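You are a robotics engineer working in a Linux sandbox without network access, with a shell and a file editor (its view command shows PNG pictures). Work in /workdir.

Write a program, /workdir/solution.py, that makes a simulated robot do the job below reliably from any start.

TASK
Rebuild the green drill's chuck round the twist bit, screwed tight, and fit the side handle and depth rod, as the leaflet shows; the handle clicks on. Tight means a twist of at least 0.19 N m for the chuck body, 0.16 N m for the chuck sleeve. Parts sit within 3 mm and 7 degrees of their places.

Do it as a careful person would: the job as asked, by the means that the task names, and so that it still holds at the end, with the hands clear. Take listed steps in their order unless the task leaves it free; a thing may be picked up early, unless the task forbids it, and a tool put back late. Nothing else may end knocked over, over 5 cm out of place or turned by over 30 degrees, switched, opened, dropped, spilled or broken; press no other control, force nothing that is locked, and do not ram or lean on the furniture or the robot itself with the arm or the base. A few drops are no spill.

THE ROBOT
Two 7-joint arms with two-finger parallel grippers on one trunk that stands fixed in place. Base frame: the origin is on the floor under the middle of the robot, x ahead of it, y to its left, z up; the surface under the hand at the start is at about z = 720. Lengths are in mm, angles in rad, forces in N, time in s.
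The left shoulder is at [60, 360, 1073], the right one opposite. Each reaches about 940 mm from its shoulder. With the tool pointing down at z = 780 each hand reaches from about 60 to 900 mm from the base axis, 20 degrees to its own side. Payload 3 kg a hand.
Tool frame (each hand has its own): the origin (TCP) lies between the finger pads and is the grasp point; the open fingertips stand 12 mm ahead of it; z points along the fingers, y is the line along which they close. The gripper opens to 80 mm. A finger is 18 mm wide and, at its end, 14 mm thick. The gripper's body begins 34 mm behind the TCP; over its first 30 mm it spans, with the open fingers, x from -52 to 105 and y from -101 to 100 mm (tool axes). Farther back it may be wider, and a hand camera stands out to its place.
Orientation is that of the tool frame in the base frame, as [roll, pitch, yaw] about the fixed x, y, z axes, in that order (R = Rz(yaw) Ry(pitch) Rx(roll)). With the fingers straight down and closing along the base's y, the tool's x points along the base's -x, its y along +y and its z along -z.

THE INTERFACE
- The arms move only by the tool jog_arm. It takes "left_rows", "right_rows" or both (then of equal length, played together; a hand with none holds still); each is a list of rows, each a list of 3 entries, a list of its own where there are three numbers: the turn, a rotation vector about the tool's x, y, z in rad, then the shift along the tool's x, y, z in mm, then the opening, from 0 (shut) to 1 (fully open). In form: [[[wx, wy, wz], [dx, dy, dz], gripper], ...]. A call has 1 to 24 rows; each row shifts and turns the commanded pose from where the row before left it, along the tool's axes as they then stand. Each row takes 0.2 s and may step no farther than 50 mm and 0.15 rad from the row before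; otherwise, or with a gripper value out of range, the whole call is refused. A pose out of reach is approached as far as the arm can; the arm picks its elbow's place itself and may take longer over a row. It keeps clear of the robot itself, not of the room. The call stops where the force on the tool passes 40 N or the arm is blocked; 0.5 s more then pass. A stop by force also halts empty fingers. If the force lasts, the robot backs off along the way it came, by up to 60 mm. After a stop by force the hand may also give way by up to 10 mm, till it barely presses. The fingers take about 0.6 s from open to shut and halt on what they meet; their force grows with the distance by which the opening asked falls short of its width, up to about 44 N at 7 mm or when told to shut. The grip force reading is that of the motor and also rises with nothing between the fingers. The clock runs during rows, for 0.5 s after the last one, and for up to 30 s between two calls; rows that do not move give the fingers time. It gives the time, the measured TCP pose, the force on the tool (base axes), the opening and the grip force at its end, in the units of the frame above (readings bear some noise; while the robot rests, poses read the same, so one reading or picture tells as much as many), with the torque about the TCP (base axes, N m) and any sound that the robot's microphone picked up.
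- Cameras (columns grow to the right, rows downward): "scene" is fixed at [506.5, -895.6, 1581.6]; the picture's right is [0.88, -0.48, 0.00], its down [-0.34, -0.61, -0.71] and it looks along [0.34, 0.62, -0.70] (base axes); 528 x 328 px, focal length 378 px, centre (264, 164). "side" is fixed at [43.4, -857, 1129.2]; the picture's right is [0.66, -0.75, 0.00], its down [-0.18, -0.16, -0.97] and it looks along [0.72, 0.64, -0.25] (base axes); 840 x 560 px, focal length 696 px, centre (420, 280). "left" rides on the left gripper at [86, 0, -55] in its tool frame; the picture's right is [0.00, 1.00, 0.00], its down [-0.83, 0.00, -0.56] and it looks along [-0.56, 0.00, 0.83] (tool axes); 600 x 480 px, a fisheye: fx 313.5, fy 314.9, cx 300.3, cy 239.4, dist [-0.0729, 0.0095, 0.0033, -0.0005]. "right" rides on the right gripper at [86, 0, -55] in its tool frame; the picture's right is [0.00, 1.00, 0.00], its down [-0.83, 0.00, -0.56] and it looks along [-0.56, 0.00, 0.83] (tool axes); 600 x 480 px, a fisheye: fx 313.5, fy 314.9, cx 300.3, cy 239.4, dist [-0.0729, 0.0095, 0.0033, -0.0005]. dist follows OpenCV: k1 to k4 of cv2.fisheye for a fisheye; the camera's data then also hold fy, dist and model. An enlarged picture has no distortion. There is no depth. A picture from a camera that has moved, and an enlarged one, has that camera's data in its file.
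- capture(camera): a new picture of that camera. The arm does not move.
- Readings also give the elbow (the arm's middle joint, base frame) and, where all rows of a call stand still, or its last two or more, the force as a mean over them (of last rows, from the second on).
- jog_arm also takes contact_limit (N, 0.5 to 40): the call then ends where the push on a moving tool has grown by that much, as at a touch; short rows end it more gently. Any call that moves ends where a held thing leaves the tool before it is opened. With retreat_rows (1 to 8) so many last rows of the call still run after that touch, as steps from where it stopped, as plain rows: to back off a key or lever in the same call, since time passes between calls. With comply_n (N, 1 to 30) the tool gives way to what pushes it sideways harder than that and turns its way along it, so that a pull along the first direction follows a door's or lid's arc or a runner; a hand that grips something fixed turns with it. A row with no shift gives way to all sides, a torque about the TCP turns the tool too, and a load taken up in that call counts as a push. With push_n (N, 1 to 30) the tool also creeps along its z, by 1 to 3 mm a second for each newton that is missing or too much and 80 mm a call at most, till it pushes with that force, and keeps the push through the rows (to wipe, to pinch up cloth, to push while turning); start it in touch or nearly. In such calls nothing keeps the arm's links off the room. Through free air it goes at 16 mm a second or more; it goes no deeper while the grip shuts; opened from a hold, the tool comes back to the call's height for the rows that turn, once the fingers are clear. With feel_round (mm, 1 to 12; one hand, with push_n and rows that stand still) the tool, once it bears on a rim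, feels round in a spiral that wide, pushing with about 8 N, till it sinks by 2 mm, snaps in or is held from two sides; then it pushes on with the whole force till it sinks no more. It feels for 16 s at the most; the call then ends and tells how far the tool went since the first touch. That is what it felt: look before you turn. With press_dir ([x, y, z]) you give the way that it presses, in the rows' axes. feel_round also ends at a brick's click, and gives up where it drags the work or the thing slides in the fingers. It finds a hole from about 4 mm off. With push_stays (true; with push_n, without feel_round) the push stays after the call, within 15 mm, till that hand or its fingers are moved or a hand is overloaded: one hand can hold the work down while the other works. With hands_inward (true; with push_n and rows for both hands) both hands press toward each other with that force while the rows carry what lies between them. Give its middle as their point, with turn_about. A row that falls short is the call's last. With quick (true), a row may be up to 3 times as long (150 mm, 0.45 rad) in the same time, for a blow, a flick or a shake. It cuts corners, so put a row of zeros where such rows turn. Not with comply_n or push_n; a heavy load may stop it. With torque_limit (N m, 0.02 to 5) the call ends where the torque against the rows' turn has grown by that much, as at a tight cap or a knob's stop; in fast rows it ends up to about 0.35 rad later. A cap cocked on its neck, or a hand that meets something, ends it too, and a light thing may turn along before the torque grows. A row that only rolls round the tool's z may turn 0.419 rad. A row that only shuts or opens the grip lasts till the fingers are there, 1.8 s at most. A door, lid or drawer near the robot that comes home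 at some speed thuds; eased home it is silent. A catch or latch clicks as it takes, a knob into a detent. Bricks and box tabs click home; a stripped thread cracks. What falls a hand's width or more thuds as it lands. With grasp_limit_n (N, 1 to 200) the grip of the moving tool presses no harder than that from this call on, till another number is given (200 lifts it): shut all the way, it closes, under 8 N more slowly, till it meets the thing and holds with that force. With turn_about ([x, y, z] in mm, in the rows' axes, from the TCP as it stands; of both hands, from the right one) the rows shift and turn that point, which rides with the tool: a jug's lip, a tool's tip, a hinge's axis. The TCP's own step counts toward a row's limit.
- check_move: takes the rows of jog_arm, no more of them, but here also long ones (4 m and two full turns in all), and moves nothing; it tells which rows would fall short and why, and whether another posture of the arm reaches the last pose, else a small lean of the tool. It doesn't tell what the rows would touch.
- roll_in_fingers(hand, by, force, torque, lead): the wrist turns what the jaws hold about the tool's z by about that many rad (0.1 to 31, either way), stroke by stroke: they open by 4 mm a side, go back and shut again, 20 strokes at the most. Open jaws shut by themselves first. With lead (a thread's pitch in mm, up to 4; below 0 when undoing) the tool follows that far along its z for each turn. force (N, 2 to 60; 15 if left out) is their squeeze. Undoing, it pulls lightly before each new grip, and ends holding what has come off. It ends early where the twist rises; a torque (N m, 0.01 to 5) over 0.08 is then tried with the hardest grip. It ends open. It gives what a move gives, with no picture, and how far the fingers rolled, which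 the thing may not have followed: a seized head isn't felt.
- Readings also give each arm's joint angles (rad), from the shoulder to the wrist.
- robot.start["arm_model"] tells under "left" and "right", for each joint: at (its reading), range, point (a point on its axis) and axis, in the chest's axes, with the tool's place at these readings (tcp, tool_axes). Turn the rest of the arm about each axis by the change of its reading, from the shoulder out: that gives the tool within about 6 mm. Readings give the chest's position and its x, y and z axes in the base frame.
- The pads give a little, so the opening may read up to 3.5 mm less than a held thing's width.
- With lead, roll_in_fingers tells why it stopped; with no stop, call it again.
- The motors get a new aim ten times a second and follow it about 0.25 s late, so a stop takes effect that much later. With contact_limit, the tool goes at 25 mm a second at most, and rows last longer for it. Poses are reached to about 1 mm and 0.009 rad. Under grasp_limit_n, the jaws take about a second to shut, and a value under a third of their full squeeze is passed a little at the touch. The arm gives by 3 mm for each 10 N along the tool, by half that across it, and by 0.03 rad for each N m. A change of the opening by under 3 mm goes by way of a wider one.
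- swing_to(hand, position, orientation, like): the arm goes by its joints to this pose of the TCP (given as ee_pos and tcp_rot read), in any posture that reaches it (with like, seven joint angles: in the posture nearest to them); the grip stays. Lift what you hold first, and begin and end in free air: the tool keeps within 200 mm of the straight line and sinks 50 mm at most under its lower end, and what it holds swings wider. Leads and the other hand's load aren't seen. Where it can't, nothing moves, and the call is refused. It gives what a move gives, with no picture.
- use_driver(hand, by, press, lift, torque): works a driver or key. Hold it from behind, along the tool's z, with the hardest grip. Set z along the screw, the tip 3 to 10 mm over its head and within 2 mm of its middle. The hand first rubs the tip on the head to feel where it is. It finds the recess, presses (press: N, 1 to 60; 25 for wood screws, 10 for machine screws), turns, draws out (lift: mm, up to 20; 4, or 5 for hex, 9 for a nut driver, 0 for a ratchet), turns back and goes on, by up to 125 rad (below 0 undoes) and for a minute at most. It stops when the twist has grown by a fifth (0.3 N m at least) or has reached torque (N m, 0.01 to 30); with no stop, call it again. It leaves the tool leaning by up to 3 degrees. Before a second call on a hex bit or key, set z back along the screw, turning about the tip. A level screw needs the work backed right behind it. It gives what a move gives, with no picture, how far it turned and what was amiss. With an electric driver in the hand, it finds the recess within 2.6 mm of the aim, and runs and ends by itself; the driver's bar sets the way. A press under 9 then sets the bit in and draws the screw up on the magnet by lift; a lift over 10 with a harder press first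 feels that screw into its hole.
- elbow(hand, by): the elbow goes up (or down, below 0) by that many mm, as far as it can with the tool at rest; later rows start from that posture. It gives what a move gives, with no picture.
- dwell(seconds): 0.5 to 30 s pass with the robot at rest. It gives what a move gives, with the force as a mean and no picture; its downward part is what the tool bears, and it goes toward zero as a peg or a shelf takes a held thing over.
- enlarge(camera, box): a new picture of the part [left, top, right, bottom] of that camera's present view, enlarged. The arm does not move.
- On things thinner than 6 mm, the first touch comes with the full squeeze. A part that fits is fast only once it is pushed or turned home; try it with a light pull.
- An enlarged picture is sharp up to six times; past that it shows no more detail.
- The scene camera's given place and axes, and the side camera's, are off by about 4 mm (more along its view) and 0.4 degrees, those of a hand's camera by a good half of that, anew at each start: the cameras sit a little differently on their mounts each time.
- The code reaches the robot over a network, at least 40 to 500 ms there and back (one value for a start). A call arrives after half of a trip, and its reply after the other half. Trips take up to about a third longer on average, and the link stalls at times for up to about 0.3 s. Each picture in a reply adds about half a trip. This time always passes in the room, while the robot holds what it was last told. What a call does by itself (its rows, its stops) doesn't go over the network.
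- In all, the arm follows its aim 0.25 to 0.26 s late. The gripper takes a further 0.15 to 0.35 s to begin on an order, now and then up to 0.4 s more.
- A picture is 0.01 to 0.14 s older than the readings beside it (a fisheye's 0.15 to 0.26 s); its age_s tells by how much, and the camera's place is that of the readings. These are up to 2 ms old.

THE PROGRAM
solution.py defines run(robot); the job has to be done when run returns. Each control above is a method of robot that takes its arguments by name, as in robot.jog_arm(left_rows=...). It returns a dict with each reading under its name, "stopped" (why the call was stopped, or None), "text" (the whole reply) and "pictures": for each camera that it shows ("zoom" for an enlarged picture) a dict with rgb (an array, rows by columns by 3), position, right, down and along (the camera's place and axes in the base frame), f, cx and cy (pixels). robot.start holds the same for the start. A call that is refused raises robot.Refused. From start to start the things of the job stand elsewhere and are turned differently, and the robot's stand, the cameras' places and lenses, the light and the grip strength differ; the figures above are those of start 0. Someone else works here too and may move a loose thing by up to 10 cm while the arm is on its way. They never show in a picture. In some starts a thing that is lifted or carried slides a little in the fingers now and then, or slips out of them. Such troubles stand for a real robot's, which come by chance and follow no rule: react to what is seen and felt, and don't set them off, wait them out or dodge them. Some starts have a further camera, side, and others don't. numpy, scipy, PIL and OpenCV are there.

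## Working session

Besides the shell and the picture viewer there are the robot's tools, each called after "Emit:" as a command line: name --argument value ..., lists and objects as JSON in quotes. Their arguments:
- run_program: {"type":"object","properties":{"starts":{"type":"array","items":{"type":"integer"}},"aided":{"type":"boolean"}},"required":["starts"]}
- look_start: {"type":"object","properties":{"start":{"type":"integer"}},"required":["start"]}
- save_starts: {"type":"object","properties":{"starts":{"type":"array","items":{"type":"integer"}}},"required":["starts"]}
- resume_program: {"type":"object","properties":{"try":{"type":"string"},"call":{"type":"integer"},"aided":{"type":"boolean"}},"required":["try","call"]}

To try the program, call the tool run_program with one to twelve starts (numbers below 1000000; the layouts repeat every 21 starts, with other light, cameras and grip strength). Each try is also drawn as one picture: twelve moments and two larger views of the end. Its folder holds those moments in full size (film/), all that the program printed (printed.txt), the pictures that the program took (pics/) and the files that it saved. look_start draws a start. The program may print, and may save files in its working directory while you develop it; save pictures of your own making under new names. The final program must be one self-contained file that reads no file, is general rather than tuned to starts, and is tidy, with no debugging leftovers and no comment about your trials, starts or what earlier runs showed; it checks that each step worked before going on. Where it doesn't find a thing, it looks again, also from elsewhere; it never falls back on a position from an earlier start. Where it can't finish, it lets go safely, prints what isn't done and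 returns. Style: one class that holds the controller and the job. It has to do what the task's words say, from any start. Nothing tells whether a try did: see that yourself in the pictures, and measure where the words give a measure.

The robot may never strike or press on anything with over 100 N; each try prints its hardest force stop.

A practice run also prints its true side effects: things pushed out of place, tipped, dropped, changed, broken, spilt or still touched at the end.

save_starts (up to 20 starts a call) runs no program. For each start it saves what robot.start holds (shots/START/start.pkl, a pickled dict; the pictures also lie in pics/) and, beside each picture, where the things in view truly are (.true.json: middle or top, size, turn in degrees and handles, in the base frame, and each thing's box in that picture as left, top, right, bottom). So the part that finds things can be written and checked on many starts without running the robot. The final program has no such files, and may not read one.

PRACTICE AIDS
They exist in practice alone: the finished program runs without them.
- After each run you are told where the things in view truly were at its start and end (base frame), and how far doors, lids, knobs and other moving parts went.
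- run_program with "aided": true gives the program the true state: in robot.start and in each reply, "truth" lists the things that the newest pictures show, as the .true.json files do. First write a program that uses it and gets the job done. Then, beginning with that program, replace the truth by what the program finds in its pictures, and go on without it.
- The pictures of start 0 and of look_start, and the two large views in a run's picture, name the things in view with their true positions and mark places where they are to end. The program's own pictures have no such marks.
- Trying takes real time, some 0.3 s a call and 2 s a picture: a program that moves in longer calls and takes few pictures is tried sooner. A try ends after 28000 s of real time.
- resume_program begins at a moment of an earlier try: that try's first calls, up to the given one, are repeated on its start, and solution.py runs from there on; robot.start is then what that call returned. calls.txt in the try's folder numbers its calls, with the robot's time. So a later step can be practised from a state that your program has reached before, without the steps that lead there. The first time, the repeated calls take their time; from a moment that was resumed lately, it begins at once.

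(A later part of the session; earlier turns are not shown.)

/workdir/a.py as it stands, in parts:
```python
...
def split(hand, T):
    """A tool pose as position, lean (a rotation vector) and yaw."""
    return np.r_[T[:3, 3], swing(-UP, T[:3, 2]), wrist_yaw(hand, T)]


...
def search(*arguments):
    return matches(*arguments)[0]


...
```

```bash
cd /workdir && cat dev.py e2.py; ls runs | tail -20; ls runs/023_start1
```

```text
"""dev harness: records replies, logs to log.txt, draws overlays"""
import pickle, os, time, sys, glob, traceback, shutil, builtins, numpy as np, cv2
import main
from main import *
np.set_printoptions(precision=2, suppress=True, linewidth=220)
LOG=None
def log(*a):
    if LOG: LOG.write(' '.join(str(x) for x in a)+'\n'); LOG.flush()
    else: builtins.print(*a)
def dec(r):
    for p in r.get('pictures',{}).values(): p['rgb']=cv2.imdecode(p['rgb'],1)
    return r
def load(run,n): return dec(pickle.load(open(f'/workdir/runs/{run}/rec/{n:04d}.pkl','rb'))[2])
def views(run): return pickle.load(open(f'/workdir/runs/{run}/views.pkl','rb'))
def view(run,n,V=None):
    d=(V or views(run))[n]; p=list(load(run,n)['pictures'].values())[0]
    return view_of(p,d['camera'],d['hiders']),d
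def fmt(T): return f"{T[:3,3]} yaw{np.degrees(yaw_of(T)):.1f} tilt{np.degrees(np.arccos(np.clip(T[2,2],-1,1))):.1f}"
class Rec:
    """records replies; replays the first `upto` calls of run `src` before going live"""
    def __init__(s, robot, src=None, upto=0, save=True):
        s._r=robot; s.n=0; s.src=src and f'/workdir/runs/{src}'; s.upto=upto; s.save=save; s.truth={}; s.cpu=time.process_time()
        s.Refused=robot.Refused if robot is not None else type('Refused',(Exception,),{})
        s.start=pickle.load(open(f'{s.src}/rec/start.pkl','rb')) if src else robot.start
        if save: os.makedirs('rec',exist_ok=True); pickle.dump(s.start,open('rec/start.pkl','wb'))
    def __getattr__(s,name):
        def f(**kw):
            s.n+=1; cpu=time.process_time()-s.cpu
            if s.n<=s.upto:
                fn=f'{s.src}/rec/{s.n:04d}.pkl'
                if not os.path.exists(fn): raise SystemExit('end of record')
                n0,k0,r=pickle.load(open(fn,'rb'))
                if n0!=name: raise SystemExit(f'replay differs at {s.n}: {n0} vs {name}')
                if s.save: os.link(fn,f'rec/{s.n:04d}.pkl')
                dec(r)
            else:
                try: r=getattr(s._r,name)(**kw)
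                except s.Refused as e: log('REFUSED',name,e); s.n-=1; raise
                if s.save:
                    c=dict(r); c['pictures']={k:{**p,'rgb':cv2.imencode('.png',p['rgb'])[1]} for k,p in r.get('pictures',{}).items()}
                    pickle.dump((name,kw,c),open(f'rec/{s.n:04d}.pkl','wb'))
            s.t=r.get('time',0)
            if name not in('enlarge','capture') and not (name=='dwell' and kw['seconds']<=.5):
                h=kw.get('hand') or ('left' if 'left_rows' in kw else 'right')
                o=' '.join(f"{k.replace('_rows','').replace('contact_limit','cl')}={len(v) if 'rows' in k else v}" for k,v in kw.items() if k not in('press_dir','like','orientation','position'))
                ex=[l for l in r['text'].split('\n') if not l.startswith(('time','left','right','chest','stops so far'))]
                ex=' | '.join(ex); ex=ex.replace(' (left hand)','').replace(' (right hand)','')
                if 'changed by as much' in ex: ex=ex[:ex.index('the force on the tool changed')]+'CONTACT'+(ex[ex.index('heard'):] if 'heard' in ex else '')
                fr=sys._getframe(1); st=[]
                while fr:
                    if fr.f_code.co_filename.endswith('main.py') and fr.f_code.co_name not in('call','jog','play','go','run','attempt'): st.append(fr.f_code.co_name)
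                    fr=fr.f_back
                log(f"#{s.n} t={r.get('time')} {'<'.join(st[:2])} {'' if name=='jog_arm' else name} {o} p={r.get(h+'_ee_pos')} F={r.get(h+'_ft_force')} Mz={r.get(h+'_moment')[2]} w={r.get(h+'_width')} {'cpu%.1f'%cpu if cpu>1.5 else ''} {ex[:330]}".replace(', ',' '))
            if r.get('truth'): s.last_truth=r['truth']
            s.cpu=time.process_time()
            return r
        return f
def overlay(view,form,T,text=''):
    im=(255*(np.clip(np.exp(view.log)-12,0,255)[:,:,::-1]/255.)**.7).astype(np.uint8).copy()
    for u,v in project(view,apply(T,seen_edges(view,form,T)[:,:3]))-.5:
        if abs(u)<3000 and abs(v)<3000: cv2.circle(im,(int(u*16),int(v*16)),20,(0,255,0),-1,cv2.LINE_AA,4)
    cv2.putText(im,text,(4,im.shape[0]-10),0,.7,(0,255,255),2)
    return im
NAMES={'HANDLE':'handle','BODY':'body','FACE':'body','SLEEVE':'sleeve','JAW':'jaw','BIT':'bit','ROD':'rod'}
def form_name(form):
    for k,v in vars(main).items():
        if v is form: return k
    for k in NAMES:
        v=getattr(main,k)
        if form.solids and v.solids and form.solids[0] is v.solids[0]: return k
    return 'X'
def true_of(rec,name,near):
    c=[t for t in getattr(rec,'last_truth',[]) if name in t['name']]
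    return min(c,key=lambda t:np.linalg.norm(near-t['centre'])) if c else None
def rig(rec,pics=True):
    fit0=main.fit
    def fit1(views,form,T,*a,**k):
        P,share=fit0(views,form,T,*a,**k); nm=form_name(form); who=sys._getframe(1).f_code.co_name
        if who=='measure': who=sys._getframe(2).f_code.co_name
        txt=''
        if nm in NAMES:
            full=getattr(main,'BODY' if nm=='FACE' else nm).points; c=apply(P,(full.min(0)+full.max(0))/2); t=true_of(rec,NAMES[nm],c)
            if t: txt=f"err{np.round(c-t['centre'],1)} true yaw{t['yaw']} tilt{t['tilt']} z{t['foot_top_z']}"
        log('  fit',rec.n,who,nm,fmt(P),f'share={share:.2f}',txt)
        if pics:
            os.makedirs('ov',exist_ok=True)
            for i,v in enumerate(views): cv2.imwrite(f'ov/{rec.n:04d}_{who}_{nm}{i}.jpg',overlay(v,form,P,f'{share:.2f}'))
        return P,share
    main.fit=fit1
    def say(*a): log('>>>',rec.n,*a); builtins.print(f'#{rec.n} t={rec.t}',*a)
    main.print=say
    pic0=Job.picture; rec.views={}
    def pic1(self,hand,*a,**k):
        v=pic0(self,hand,*a,**k); fr=sys._getframe(1); st=[]
        while fr: st.append(fr.f_code.co_name); fr=fr.f_back
        rec.views[rec.n]=dict(hand=hand,camera=v.camera,hiders=v.hiders,T=self.tool(hand),hold=self.held and self.held.hold,part=self.held and self.held.part.name,stack=st,truth=getattr(rec,'last_truth',None),width=self.width(hand))
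        if pics: pickle.dump(rec.views,open('views.pkl','wb'))
        return v
    Job.picture=pic1
    plan0=Job.plan
    def plan1(self,part,*a,**k):
        t0=time.process_time(); r=plan0(self,part,*a,**k)
        if r is None: log('  plan none',part.name); return r
        w,e=r[:2]
        log('  plan',part.name,w.hand,'grip',([g is w.grip for g in part.grips]+[True]).index(True),'at',np.round(split(w.hand,w.place@w.grip.pose)/([1]*3+[DEG]*4)),'to',np.round(split(w.hand,e.place@w.grip.pose)/([1]*3+[DEG]*4)),r[2],f'{w.cost:.2f} {e.cost:.2f} cpu{time.process_time()-t0:.1f}')
        return r
    Job.plan=plan1
def go(robot,src=None,upto=0,job=None):
    global LOG
    LOG=open('log.txt','w'); shutil.copy('/workdir/main.py','main_used.py')
    rec=Rec(robot,src,upto); rig(rec)
    try: (job or Job)(rec).run()
    except Exception: log(traceback.format_exc()); builtins.print(traceback.format_exc()[-500:])
    log('END t',rec.t,'cpu',time.process_time())
if __name__=='__main__':
    rec=Rec(None,sys.argv[1],10**6,save=False); os.chdir('/workdir/tmp'); rig(rec); Job(rec).run()
# dev: the real job with induced drops
from dev import *
import dev, os
class Droppy(Job):
    p=.55; skip_screw=True; most=2
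    def __init__(s,r):
        super().__init__(r); s.t_drop=None; s.rng=np.random.default_rng(); s.count={}
    def take(s,part,*a):
        super().take(part,*a); n=s.count.get(id(part),0)
        s.t_drop=s.state['time']+s.rng.uniform(1.0,11) if s.rng.random()<s.p and n<s.most else None
    def call(s,control,**kw):
        h=s.held
        if h and s.t_drop and 'push_n' not in kw and 'grasp_limit_n' not in kw:
            key=h.hand+'_rows'; left=s.t_drop-s.state['time']; rows=kw.get(key)
            if left<0 or rows and left<.2*len(rows):
                w=min(1,(h.grip.width+6)/80); k=max(0,int(left/.2))
                if not rows: kw={key:[[[0]*3,[0]*3,w]]*2}
                else:
                    rows=rows+[[[0]*3,[0]*3,0]]*4; kw={**kw,key:(rows[:k]+[[r[0],r[1],w] for r in rows[k:k+4]])[:24]}
                s.t_drop=None; s.held=None; s.opening[h.hand]=80*w; s.count[id(h.part)]=s.count.get(id(h.part),0)+1
                super().call('jog_arm',**kw); P=s.tool(h.hand)@h.hold
                dev.log('DROP',h.part.name,fmt(P),'last_leg',h.last_leg)
                s.lose(h.part,P,'slipped (induced)')
        return super().call(control,**kw)
    def truth(s,part):
        nm=part.name.split()[1]
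        return [(t['centre'],t['yaw'],t['tilt'],t['foot_top_z']) for t in getattr(s.robot,'last_truth',[]) if nm in t['name']]
    def locate(s,part):
        t0=s.state['time']; s.call('capture',camera='scene'); dev.log('TRUTH',part.name,'heard',s.heard,'last',part.last_seen,s.truth(part))
        super().locate(part)
        dev.log('FOUND',part.name,apply(part.pose,part.form.middle),'up',part.pose[2,:3],'axis',part.pose[:3,2],s.truth(part),'t%.0f'%(s.state['time']-t0))
    def attempt(s,step,*parts):
        s.troubles=[]
        for _ in range(7):
            try:
                if s.troubles: s.back_off()
                if not any(part.pose is None and not s.held and s.recover(part) for part in parts): step(*parts)
                else: dev.log('INSEAT')
                return None
            except (RuntimeError,s.robot.Refused) as e:
                t=str(e); main.print('Trouble:',t); s.troubles.append(t)
                if 'nowhere' in t or 'cannot be' in t or 'slipped' not in t and s.troubles.count(t)==2: break
        dev.log('GIVEUP',step.__name__,t)
        if s.held:
            try: s.back_off(); h=s.held.hand; s.travel(h,tool_at((600,-560*SIDE[h],790))); s.held=None; s.grip(h,80)
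            except RuntimeError: s.held=None
        return t
    def run(s):
        if s.attempt(s.survey): return
        if s.attempt(s.fit_handle,s.handle): s.handle.pose=None
        ok=not s.attempt(s.set_body,s.body)
        if not ok: return
        if s.skip_screw: s.body.pose=s.measure('right' if s.tool('right')[0,3]>600 else 'left',FACE,s.body.pose,1.5,range(0,120,4),height=.7)[0]
        elif s.attempt(s.screw_body,s.body): return
        for j in s.jaws: s.attempt(s.fit_jaw,j)
        s.attempt(s.fit_bit,s.bit)
        if not s.attempt(s.set_sleeve,s.sleeve):
            if not s.skip_screw: s.attempt(s.screw_sleeve,s.sleeve)
        else: s.sleeve.pose=None
        if s.handle.pose is not None and s.sleeve.pose is not None: s.attempt(s.fit_rod,s.rod)
        s.attempt(s.finish)
016_start9
017_start4
018_start0
019_start0
019_start1
019_start13
019_start2
019_start3
019_start7
020_start20
021_start20
021_start4
022_start25
022_start4
023_start1
023_start10
023_start13
023_start16
023_start20
023_start4
calls.txt
film
film.png
log.txt
main_used.py
ov
pics
printed.txt
rec
solution.py
views.pkl
```

```bash
cd /workdir && grep -n "twist bit\|BIT" runs/023_start1/log.txt | cut -c1-220; n=$(grep -n "plan twist bit" runs/023_start1/log.txt | tail -1 | cut -d: -f1); sed -n "$n,+62p" runs/023_start1/log.txt | cut -c1-330
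```

```text
259:  plan twist bit left grip 0 at [825. 232. 800. -30. -18.   0. -60.] to [ 778.  -30. 1037.    0.  -35.    0.    0.] True 0.41 0.36 cpu4.0
267:>>> 297 Trouble: the twist bit slipped out of the fingers.
272:  fit 307 <genexpr> BIT [680.12 124.96 722.94] yaw-73.7 tilt90.0 share=0.76 err[ 0.1  3.6 -0.1] true yaw-164.0 tilt90 z[719.0, 727.0]
274:  plan twist bit left grip 4 at [672. 152. 735.  29.   8.  -0. -74.] to [ 778.  -18. 1027.  -59.  -11.    0.  -80.] True 1.23 0.81 cpu2.6
276:  fit 310 take BIT [654.77 210.88 722.8 ] yaw-73.9 tilt90.0 share=0.62 err[ 0.6  0.2 -0.2] true yaw-164.0 tilt90 z[719.0, 727.0]
286:  fit 323 check_hold BIT [ 653.33  -27.95 1009.78] yaw100.9 tilt3.1 share=0.79 err[-0.3  0.6  0.2] true yaw-120.0 tilt0 z[1009.0, 1102.0]
295:>>> 331 Trouble: the twist bit does not go in.
301:  fit 340 check_hold BIT [ 654.29  -29.97 1006.92] yaw100.1 tilt0.2 share=0.77 err[-0.7  1.2 -7.6] true yaw-124.0 tilt3 z[1014.0, 1108.0]
314:  fit 354 sits BIT [779.31 -30.24 960.27] yaw100.4 tilt0.0 share=0.63 err[507.3 -15.2 979.8] true yaw64.0 tilt57 z[-2.0, 56.0]
  plan twist bit left grip 4 at [672. 152. 735.  29.   8.  -0. -74.] to [ 778.  -18. 1027.  -59.  -11.    0.  -80.] True 1.23 0.81 cpu2.6
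#308 t=625.3 travel<take  left=10 p=[672.0 153.0 767.9] F=[0.3 0.3 0.7] Mz=-0.01 w=28.7 cpu3.3 
  fit 310 take BIT [654.77 210.88 722.8 ] yaw-73.9 tilt90.0 share=0.62 err[ 0.6  0.2 -0.2] true yaw-164.0 tilt90 z[719.0, 727.0]
#311 t=627.5 settle<take  left=1 p=[671.7 147.9 766.8] F=[-0.1 0.2 -0.7] Mz=0.04 w=28.7  
#312 t=628.2 settle<take  left=1 p=[673.0 148.6 767.0] F=[-0.3 0.1 1.0] Mz=-0.03 w=28.7  
#313 t=630.0 take<fetch  left=6 cl=5 p=[672.2 147.7 739.0] F=[0.5 0.7 -0.8] Mz=0.01 w=28.7  
#314 t=632.1 take<fetch  left=8 cl=2 p=[673.5 148.4 735.1] F=[0.2 1.1 0.3] Mz=0.0 w=28.7  stopped in row 8: CONTACT
#315 t=633.5 grip<take  left=1 grasp_limit_n=200 p=[673.5 148.3 735.2] F=[0.2 -0.6 -0.6] Mz=-0.05 w=4.5  
#316 t=635.0 fetch<fit_bit  left=5 p=[673.5 149.6 779.4] F=[-1.3 0.3 -1.4] Mz=0.01 w=4.5  
#317 t=641.0 travel<hover  left=22 p=[651.3 -18.9 1074.5] F=[-0.4 0.6 -0.5] Mz=-0.01 w=4.6  
#318 t=646.4 travel<side_views  right=23 p=[780.1 -301.2 1052.5] F=[-0.3 -0.2 0.6] Mz=0.0 w=80.1  
  fit 320 side_views BODY [779.62 -30.1  940.36] yaw70.4 tilt0.0 share=0.66 err[-0.4 -0.1 -4.1] true yaw70.0 tilt0 z[944.0, 977.0]
  fit 323 check_hold BIT [ 653.33  -27.95 1009.78] yaw100.9 tilt3.1 share=0.79 err[-0.3  0.6  0.2] true yaw-120.0 tilt0 z[1009.0, 1102.0]
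#324 t=654.1 travel<park  right=23 p=[479.8 -381.0 1034.1] F=[0.1 0.1 0.0] Mz=0.0 w=80.1  
#325 t=656.4 travel<hover  left=6 p=[777.9 -17.7 1071.4] F=[0.3 -0.5 0.2] Mz=-0.02 w=4.6  
#326 t=657.2 settle<insert  left=1 p=[777.5 -17.5 1063.1] F=[-0.5 0.2 -1.0] Mz=0.02 w=4.6  
#327 t=658.7 insert<fit_bit  left=21 cl=3 p=[777.8 -17.4 1058.1] F=[-0.2 -0.1 1.1] Mz=-0.01 w=4.6  stopped in row 5: CONTACT
#328 t=660.1 press<insert  left=4 push_n=8 p=[778.0 -17.4 1057.7] F=[-0.7 0.9 8.9] Mz=0.0 w=4.6  
#329 t=676.9 press<insert  left=4 push_n=8 feel_round=3 p=[776.9 -17.5 1055.7] F=[0.3 1.6 8.2] Mz=0.0 w=4.6  the left tool went since the first touch: [-1.0 -0.7 -2.1]
#330 t=693.6 press<insert  left=4 push_n=8 feel_round=3 p=[777.9 -19.7 1053.6] F=[-0.6 0.7 8.1] Mz=0.03 w=4.6  the left tool went since the first touch: [1.1 -2.2 -2.1]
#331 t=710.4 press<insert  left=4 push_n=8 feel_round=3 p=[777.3 -17.5 1050.4] F=[-1.2 0.7 7.5] Mz=-0.03 w=4.6  the left tool went since the first touch: [-0.6 2.3 -3.2]
>>> 331 Trouble: the twist bit does not go in.
#332 t=711.6 back_off  left=3 cl=15 p=[777.3 -17.3 1060.8] F=[0.0 -0.3 -0.1] Mz=-0.01 w=4.6  
#333 t=712.7 back_off  left=3 cl=15 p=[777.9 -17.3 1075.9] F=[0.6 -0.6 -0.2] Mz=-0.02 w=4.6  
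#334 t=715.1 travel<hover  left=6 p=[652.2 -18.0 1071.3] F=[0.4 -1.0 -0.1] Mz=0.0 w=4.6  
#335 t=720.7 travel<side_views  right=23 p=[780.1 -301.8 1053.4] F=[0.1 -0.3 -1.2] Mz=0.0 w=80.1  
  fit 337 side_views BODY [779.67 -30.1  941.05] yaw70.4 tilt0.0 share=0.63 err[-0.3 -0.1 -3.4] true yaw70.0 tilt0 z[944.0, 977.0]
  fit 340 check_hold BIT [ 654.29  -29.97 1006.92] yaw100.1 tilt0.2 share=0.77 err[-0.7  1.2 -7.6] true yaw-124.0 tilt3 z[1014.0, 1108.0]
#341 t=728.3 travel<park  right=23 p=[479.8 -381.4 1033.8] F=[-0.4 0.5 0.4] Mz=-0.06 w=80.1  
#342 t=730.4 travel<hover  left=6 p=[777.7 -18.4 1073.8] F=[-0.9 -0.2 -0.2] Mz=0.03 w=4.6  
#343 t=731.4 settle<insert  left=2 p=[778.2 -19.2 1062.6] F=[-0.8 -0.1 -0.6] Mz=0.02 w=4.6  
#344 t=732.2 settle<insert  left=1 p=[778.2 -18.0 1061.2] F=[0.0 0.2 0.5] Mz=0.0 w=4.6  
#345 t=732.9 settle<insert  left=1 p=[778.4 -17.7 1062.1] F=[-0.3 -0.2 -0.3] Mz=0.04 w=4.6  
#346 t=733.8 settle<insert  left=1 p=[777.4 -18.1 1062.1] F=[0.2 -0.1 0.0] Mz=0.0 w=4.6  
#347 t=737.8 insert<fit_bit  left=20 cl=3 p=[777.5 -18.7 1034.2] F=[-1.5 0.2 1.0] Mz=-0.03 w=4.6  stopped in row 17: CONTACT
#348 t=739.2 press<insert  left=4 push_n=8 p=[777.6 -19.0 1034.0] F=[-1.5 -0.2 7.3] Mz=0.02 w=4.6  
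#349 t=755.9 press<insert  left=4 push_n=8 feel_round=3 p=[776.1 -17.2 1030.3] F=[-0.6 0.1 6.0] Mz=-0.05 w=4.6  the left tool went since the first touch: [-1.4 1.6 -3.6]
#350 t=757.3 press<fit_bit  left=4 push_n=10 p=[776.2 -16.8 1030.2] F=[0.2 0.4 9.9] Mz=0.02 w=4.6  
#351 t=758.9 grip<let_go  left=1 grasp_limit_n=200 p=[776.3 -16.3 1030.3] F=[-0.1 0.0 0.0] Mz=-0.04 w=21.8  
#352 t=760.0 lift<let_go  left=3 p=[775.8 -18.3 1046.2] F=[0.2 0.2 -0.3] Mz=0.0 w=21.8  
  fit 354 sits BIT [779.31 -30.24 960.27] yaw100.4 tilt0.0 share=0.63 err[507.3 -15.2 979.8] true yaw64.0 tilt57 z[-2.0, 56.0]
  plan chuck sleeve right grip 0 at [ 640. -173.  739.   51.    9.   -0.  -80.] to [781. -35. 979.  51.   9.  -0. -80.] True 1.13 0.81 cpu5.3
#355 t=772.3 travel<park  left=24 p=[496.6 358.6 1035.6] F=[-0.6 -0.1 0.1] Mz=0.03 w=21.8 cpu5.8 
#356 t=773.7 travel<park  left=4 p=[480.5 379.9 1035.5] F=[-0.3 -0.2 0.1] Mz=0.0 w=21.8  
#357 t=775.4 park<travel swing_to hand=left p=[480.0 379.9 1033.2] F=[-0.1 0.1 0.9] Mz=0.0 w=21.8  
#358 t=781.0 travel<take  right=24 p=[638.6 -176.0 775.4] F=[-0.3 -0.4 0.3] Mz=-0.02 w=63.8  
#359 t=782.0 travel<take  right=2 p=[640.1 -171.9 771.5] F=[0.0 0.2 0.4] Mz=0.0 w=63.8  
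  fit 361 take SLEEVE [ 637.15 -167.87  720.19] yaw-80.0 tilt0.0 share=0.90 err[0.2 0.1 0.2] true yaw-172.0 tilt0 z[720.0, 756.0]
#362 t=784.2 settle<take  right=1 p=[638.6 -172.3 771.3] F=[1.5 1.1 -0.3] Mz=-0.02 w=63.8  
#363 t=785.0 settle<take  right=1 p=[638.8 -172.3 771.4] F=[-0.3 0.5 0.5] Mz=0.01 w=63.8  
#364 t=785.8 settle<take  right=1 p=[638.0 -172.6 770.1] F=[0.2 0.0 0.7] Mz=0.0 w=63.8  
#365 t=786.5 settle<take  right=1 p=[637.7 -172.6 770.2] F=[0.6 -0.9 0.0] Mz=0.03 w=63.8  
#366 t=788.5 take<fetch  right=7 cl=5 p=[637.2 -172.7 738.3] F=[0.4 0.1 0.1] Mz=0.01 w=63.8  
#367 t=790.5 grip<take  right=1 grasp_limit_n=200 p=[637.5 -172.8 738.7] F=[-0.1 0.1 0.3] Mz=0.0 w=42.1  
#368 t=792.1 fetch<set_sleeve  right=5 p=[637.8 -172.4 785.1] F=[0.1 -0.8 -1.8] Mz=0.01 w=42.1  
  fit 370 check_hold SLEEVE [ 636.78 -167.55  766.23] yaw-79.9 tilt0.2 share=0.97 err[-0.3  0.4  0.2] true yaw-172.0 tilt0 z[766.0, 802.0]
#371 t=800.3 travel<hover  right=22 p=[782.1 -33.9 1082.1] F=[-0.1 0.0 -1.5] Mz=-0.03 w=42.1 cpu2.1 
#372 t=801.1 settle<set_sleeve  right=1 p=[780.3 -36.4 1079.0] F=[0.2 -1.3 -1.1] Mz=-0.02 w=42.1  
#373 t=801.9 settle<set_sleeve  right=1 p=[780.9 -34.7 1078.4] F=[0.8 -0.1 -0.7] Mz=0.0 w=42.1  
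#374 t=802.6 settle<set_sleeve  right=1 p=[781.0 -34.8 1078.1] F=[-0.2 0.6 -1.5] Mz=0.02 w=42.1  
#375 t=805.6 set_sleeve  right=12 cl=5 p=[780.4 -35.1 1019.3] F=[-0.2 -0.2 -1.2] Mz=0.01 w=42.1  
#376 t=806.7 settle<insert  right=1 p=[781.7 -35.0 1017.3] F=[-0.3 0.4 -1.8] Mz=0.0 w=42.1  
#377 t=807.4 settle<insert  right=1 p=[781.3 -34.9 1015.7] F=[0.4 0.4 -2.0] Mz=0.02 w=42.1  
```

```bash
cd /workdir && ls runs/023_start1/ov | grep -E "^03(0|1|2|3|4|5)" ; cat mont.py; cd runs/023_start1/ov; python /workdir/mont.py /workdir/tmp/m.png 4 450 0310* 0323* 0340* 0354*
```

```text
0307_<genexpr>_BIT0.jpg
0307_<genexpr>_BIT1.jpg
0310_take_BIT0.jpg
0320_side_views_BODY0.jpg
0323_check_hold_BIT0.jpg
0323_check_hold_BIT1.jpg
0323_check_hold_BIT2.jpg
0337_side_views_BODY0.jpg
0340_check_hold_BIT0.jpg
0340_check_hold_BIT1.jpg
0340_check_hold_BIT2.jpg
0354_sits_BIT0.jpg
import sys,cv2,numpy as np
out,cols,w=sys.argv[1],int(sys.argv[2]),int(sys.argv[3]); ims=[]
for f in sys.argv[4:]:
    im=cv2.imread(f); h=w; s=min(w/im.shape[1],h/im.shape[0]); im=cv2.resize(im,None,fx=s,fy=s,interpolation=cv2.INTER_AREA)
    c=np.zeros((h,w,3),np.uint8); c[:im.shape[0],:im.shape[1]]=im[:h,:w]; cv2.putText(c,f.split('/')[-1][:-4],(3,14),0,0.45,(0,255,255),1); ims.append(c)
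while len(ims)%cols: ims.append(np.zeros_like(ims[0]))
cv2.imwrite(out,np.vstack([np.hstack(ims[i:i+cols]) for i in range(0,len(ims),cols)]))
```

View /workdir/tmp/m.png

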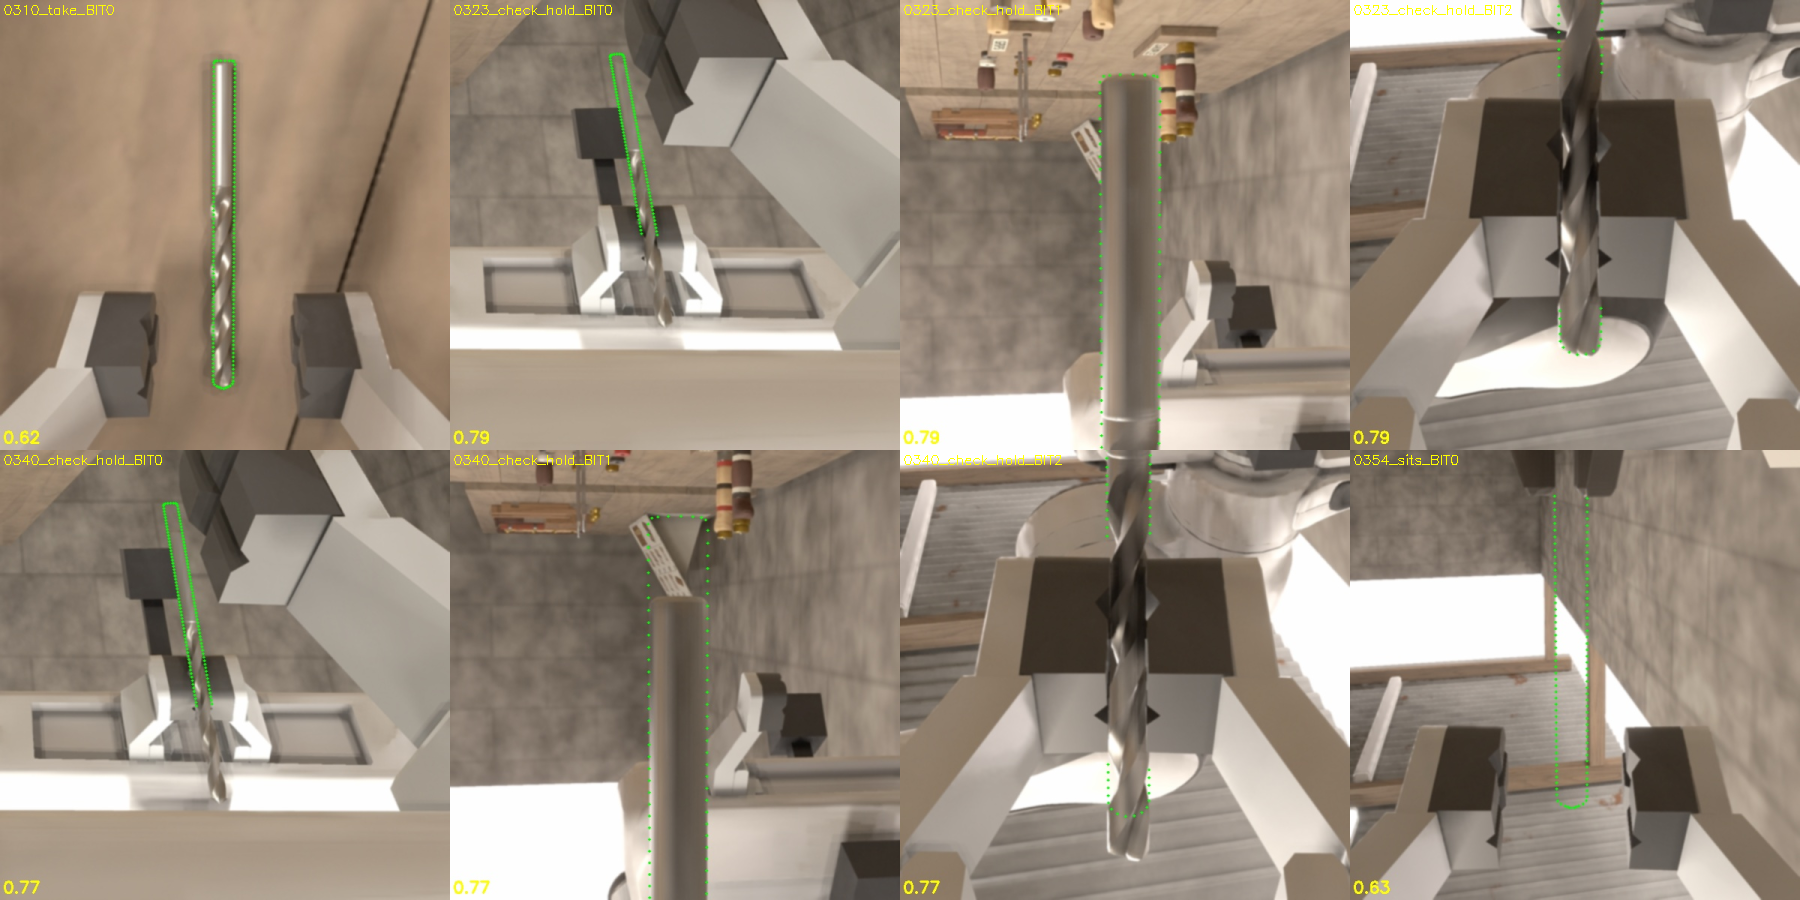

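```bash
cd /workdir && cat > st1.py <<'E'
import sys,re,glob
for d in sys.argv[1:]:
    part='';out=[]
    for l in open(d+'/log.txt'):
        if l.startswith('  plan'): part=' '.join(l.split()[1:6])
        if 'insert<' in l and 'settle' not in l and 'press' not in l:
            out.append(f"\n  {part}: {re.search(r'p=.[^ ]+ [^ ]+ ([0-9.]+)',l).group(1)}{'C' if 'CONTACT' in l else ''} w={re.search(r' w=([0-9.]+)',l).group(1)}")
        elif 'press<insert' in l: out.append(f" {'FEEL' if 'feel' in l else 'press'}->{re.search(r'p=.[^ ]+ [^ ]+ ([0-9.]+)',l).group(1)}")
        elif '>>>' in l and 'Trouble' in l: out.append(' !'+l.split('Trouble:')[1].strip())
    print(d,''.join(out))
E
python st1.py runs/023* runs/016* runs/018* runs/019* runs/022* | grep -E "^runs|press|FEEL|go in" | cut -c1-200
```

```text
runs/023_start1 
  chuck body right grip 0: 982.7C w=30.6 press->975.7 !the chuck jaw slipped out of the fingers.
  chuck jaw left grip 9: 998.1C w=5.5 press->989.5
  chuck jaw right grip 7: 1003.5C w=5.2 press->994.6 !the twist bit slipped out of the fingers.
  twist bit left grip 4: 1058.1C w=4.6 press->1057.7 FEEL->1055.7 FEEL->1053.6 FEEL->1050.4 !the twist bit does not go in.
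  twist bit left grip 4: 1034.2C w=4.6 press->1034.0 FEEL->1030.3
  chuck sleeve right grip 0: 994.2C w=42.1 press->981.9
runs/023_start10 
  side handle right grip 1: 953.9C w=57.9 press->940.7 !the chuck body slipped out of the fingers.
  chuck body right grip 0: 983.6C w=30.1 press->976.4
  chuck jaw right grip 3: 1003.1C w=5.4 press->994.1 !the chuck jaw does not come between the fingers.
  twist bit left grip 0: 1051.2C w=5.3 press->1041.3
runs/023_start13 
  side handle right grip 2: 949.9C w=57.7 press->936.4
  chuck jaw right grip 3: 1001.5C w=5.4 press->994.9
  chuck jaw right grip 8: 1002.0C w=5.1 press->989.6
  chuck jaw right grip 4: 999.9C w=5.5 press->990.7
runs/023_start16 
  side handle right grip 4: 955.2C w=57.6 press->953.5 FEEL->934.4
  chuck jaw right grip 3: 1001.5C w=5.4 press->995.3
  chuck jaw right grip 8: 1003.2C w=5.4 press->993.4
  chuck jaw right grip 3: 1003.2C w=5.5 press->996.6
  depth rod left grip 2: 1029.2C w=5.0 press->1020.5
runs/023_start20  !the side handle had to be drawn into the open.
  side handle right grip 2: 951.4C w=57.7 press->937.8
  chuck jaw right grip 4: 1000.1C w=5.4 press->990.4 !the chuck jaw slipped out of the fingers.
  chuck jaw left grip 8: 1001.8C w=5.8 press->994.5
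  chuck jaw right grip 8: 1001.3C w=5.4 press->991.4 !the twist bit slipped out of the fingers. !the twist bit had to be moved into the open.
  twist bit left grip 9: 1044.0C w=4.9 press->1030.8
  chuck sleeve right grip 0: 986.3C w=42.4 press->979.6
  depth rod left grip 3: 1047.6C w=5.4 press->1047.5 FEEL->1046.1 !the depth rod does not go in.
runs/023_start4 
  depth rod right grip 0: 870.8C w=5.3 press->870.5 FEEL->840.6
  side handle right grip 1: 952.5C w=57.5 press->940.0
  chuck jaw right grip 4: 1000.9C w=5.4 press->990.6
  chuck jaw right grip 8: 997.6C w=5.5 press->989.4
  twist bit right grip 3: 1047.3C w=4.8 press->1046.9 FEEL->1032.9
  depth rod right grip 5: 1043.7C w=4.8 press->1043.9 FEEL->1013.1
runs/016_start1  !the side handle slipped out of the fingers. !the side handle is not where it was. !the side handle slipped out of the fingers. !the side handle cannot be gripped where it lies. !the 
runs/016_start10  !the side handle slipped out of the fingers.
  chuck body right grip 0: 983.9C w=30.6 FEEL->977.0
  chuck jaw right grip 3: 1002.5C w=5.7 FEEL->989.6 !the chuck jaw is not where it was. !the chuck jaw is not where it was. !the chuck jaw cannot be gripped where it lies. !the chuck jaw cannot be gri
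runs/016_start11 
  chuck body right grip 0: 983.9C w=30.5 FEEL->976.8 !the chuck jaw slipped out of the fingers. !the chuck jaw is not where it was. !the chuck jaw is not where it was. !the chuck jaw slipped out of th
runs/016_start12 
  side handle right grip 2: 949.6C w=57.5 FEEL->934.1
runs/016_start15  !the side handle slipped out of the fingers.
  side handle right grip 1: 953.2C w=57.6 FEEL->934.7
  chuck body right grip 0: 982.6C w=30.4 FEEL->976.0
  chuck jaw right grip 8: 1002.4C w=5.7 FEEL->994.6 !the chuck jaw does not stay in its place. !the chuck jaw is not where it was. !the chuck jaw is not where it was. !the chuck jaw is nowhere to be s
runs/016_start20  !the side handle cannot be gripped where it lies. !the side handle cannot be gripped where it lies. !the side handle cannot be gripped where it lies. !the side handle cannot be gripp
runs/016_start22 
  chuck body right grip 0: 982.2C w=30.6 FEEL->976.1
  chuck jaw right grip 4: 1001.1C w=5.7 FEEL->990.5 !the chuck jaw is not where it was. !the chuck jaw cannot be gripped where it lies. !the chuck jaw cannot be gripped where it lies. !the chuck jaw c
runs/016_start3 
runs/016_start43 
  chuck body right grip 0: 983.6C w=30.8 FEEL->976.7
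runs/016_start6  !the side handle slipped out of the fingers. !the side handle slipped out of the fingers. !the side handle slipped out of the fingers.
  chuck jaw right grip 4: 1002.1C w=5.6 FEEL->990.3 !the chuck jaw is not where it was. !the chuck jaw cannot be gripped where it lies. !the chuck jaw cannot be gripped where it lies. !the chuck jaw c
runs/016_start8 
  chuck body right grip 0: 982.3C w=30.7 FEEL->976.0
  chuck jaw right grip 7: 1001.9C w=5.8 FEEL->990.4
  twist bit left grip 0: 1050.3C w=5.0 FEEL->1035.8
  chuck sleeve right grip 0: 1000.7C w=42.3 FEEL->977.9
runs/016_start9 
  side handle right grip 1: 951.9C w=57.8 FEEL->935.4
  chuck jaw left grip 5: 1002.3C w=5.4 FEEL->991.0 !the chuck jaw is not where it was. !the chuck jaw cannot be gripped where it lies. !the chuck jaw cannot be gripped where it lies. !the chuck jaw ca
runs/018_start0 
runs/019_start0 
  side handle right grip 1: 952.2C w=57.3 press->946.5 FEEL->934.0 !the chuck body slipped (induced) !the chuck body slipped (induced)
  chuck body right grip 0: 984.1C w=30.5 press->976.6 !the chuck jaw slipped (induced) !the chuck jaw slipped (induced)
  chuck jaw right grip 1: 1004.9C w=5.2 press->995.8 !the chuck jaw slipped (induced) !the chuck jaw slipped (induced)
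  chuck jaw right grip 0: 1006.6C w=5.5 press->1006.4 FEEL->994.3 !the twist bit slipped (induced) !the twist bit cannot be gripped where it lies !the chuck sleeve slipped (induced)
runs/019_start1  !the side handle does not come between the fingers !the side handle does not come between the fingers !the chuck body slipped (induced) !the chuck body slipped (induced)
  chuck jaw left grip 5: 1007.9C w=5.7 press->1007.7 FEEL->996.1 !the chuck jaw slipped out of the fingers !the chuck jaw does not come between the fingers !the chuck jaw does not come between the fin
  chuck sleeve right grip 0: 994.7C w=42.2 press->983.8
runs/019_start13 
  side handle right grip 2: 952.4C w=57.4 press->939.5
  chuck jaw right grip 4: 1007.2C w=5.5 press->1007.1 FEEL->995.6
  chuck sleeve right grip 0: 999.3C w=41.9 press->988.0 FEEL->983.5
runs/019_start2  !the side handle is not where it was
  chuck jaw right grip 3: 1008.6C w=5.2 press->995.2 !the chuck jaw slipped (induced) !the chuck jaw slipped (induced) !the chuck jaw is nowhere to be seen !the chuck jaw slipped (induced) !the chuck 
  twist bit left grip 4: 1053.8C w=4.6 press->1053.6 FEEL->1051.7 FEEL->1050.0 FEEL->1048.3 !the twist bit does not go in
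  twist bit left grip 4: 1048.6C w=4.6 press->1048.4 FEEL->1046.5 FEEL->1044.7 FEEL->1042.9 !the twist bit does not go in
  chuck sleeve right grip 0: 1006.6C w=41.9 press->1003.2 FEEL->1001.1 FEEL->1001.0 !the chuck sleeve does not go in
  chuck sleeve right grip 0: 998.8C w=41.9 press->989.0 FEEL->984.1
  depth rod left grip 0: 1051.5C w=5.3 press->1051.4 FEEL->1021.4
runs/019_start3  !the side handle slipped (induced) !the side handle is nowhere to be seen !the chuck body is not where it was !the chuck body is nowhere to be seen
runs/019_start7  !the side handle slipped out of the fingers !the side handle slipped (induced) !the side handle is nowhere to be seen
  chuck body right grip 0: 983.8C w=30.5 press->977.2
  chuck jaw left grip 5: 1007.4C w=5.5 press->999.0
  chuck jaw left grip 8: 1007.0C w=5.3 press->999.0 !the chuck jaw slipped (induced) !the chuck jaw slipped out of the fingers !the chuck jaw slipped (induced) !the chuck jaw cannot be gripped where i
runs/022_start25  !the right hand has no free way. !the right hand has no free way. !the right hand has no free way. !the right hand has no free way. !the depth rod slipped out of the fingers.
runs/022_start4  !the right hand has no free way. !the right hand has no free way. !the right hand has no free way. !the right hand has no free way.
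```

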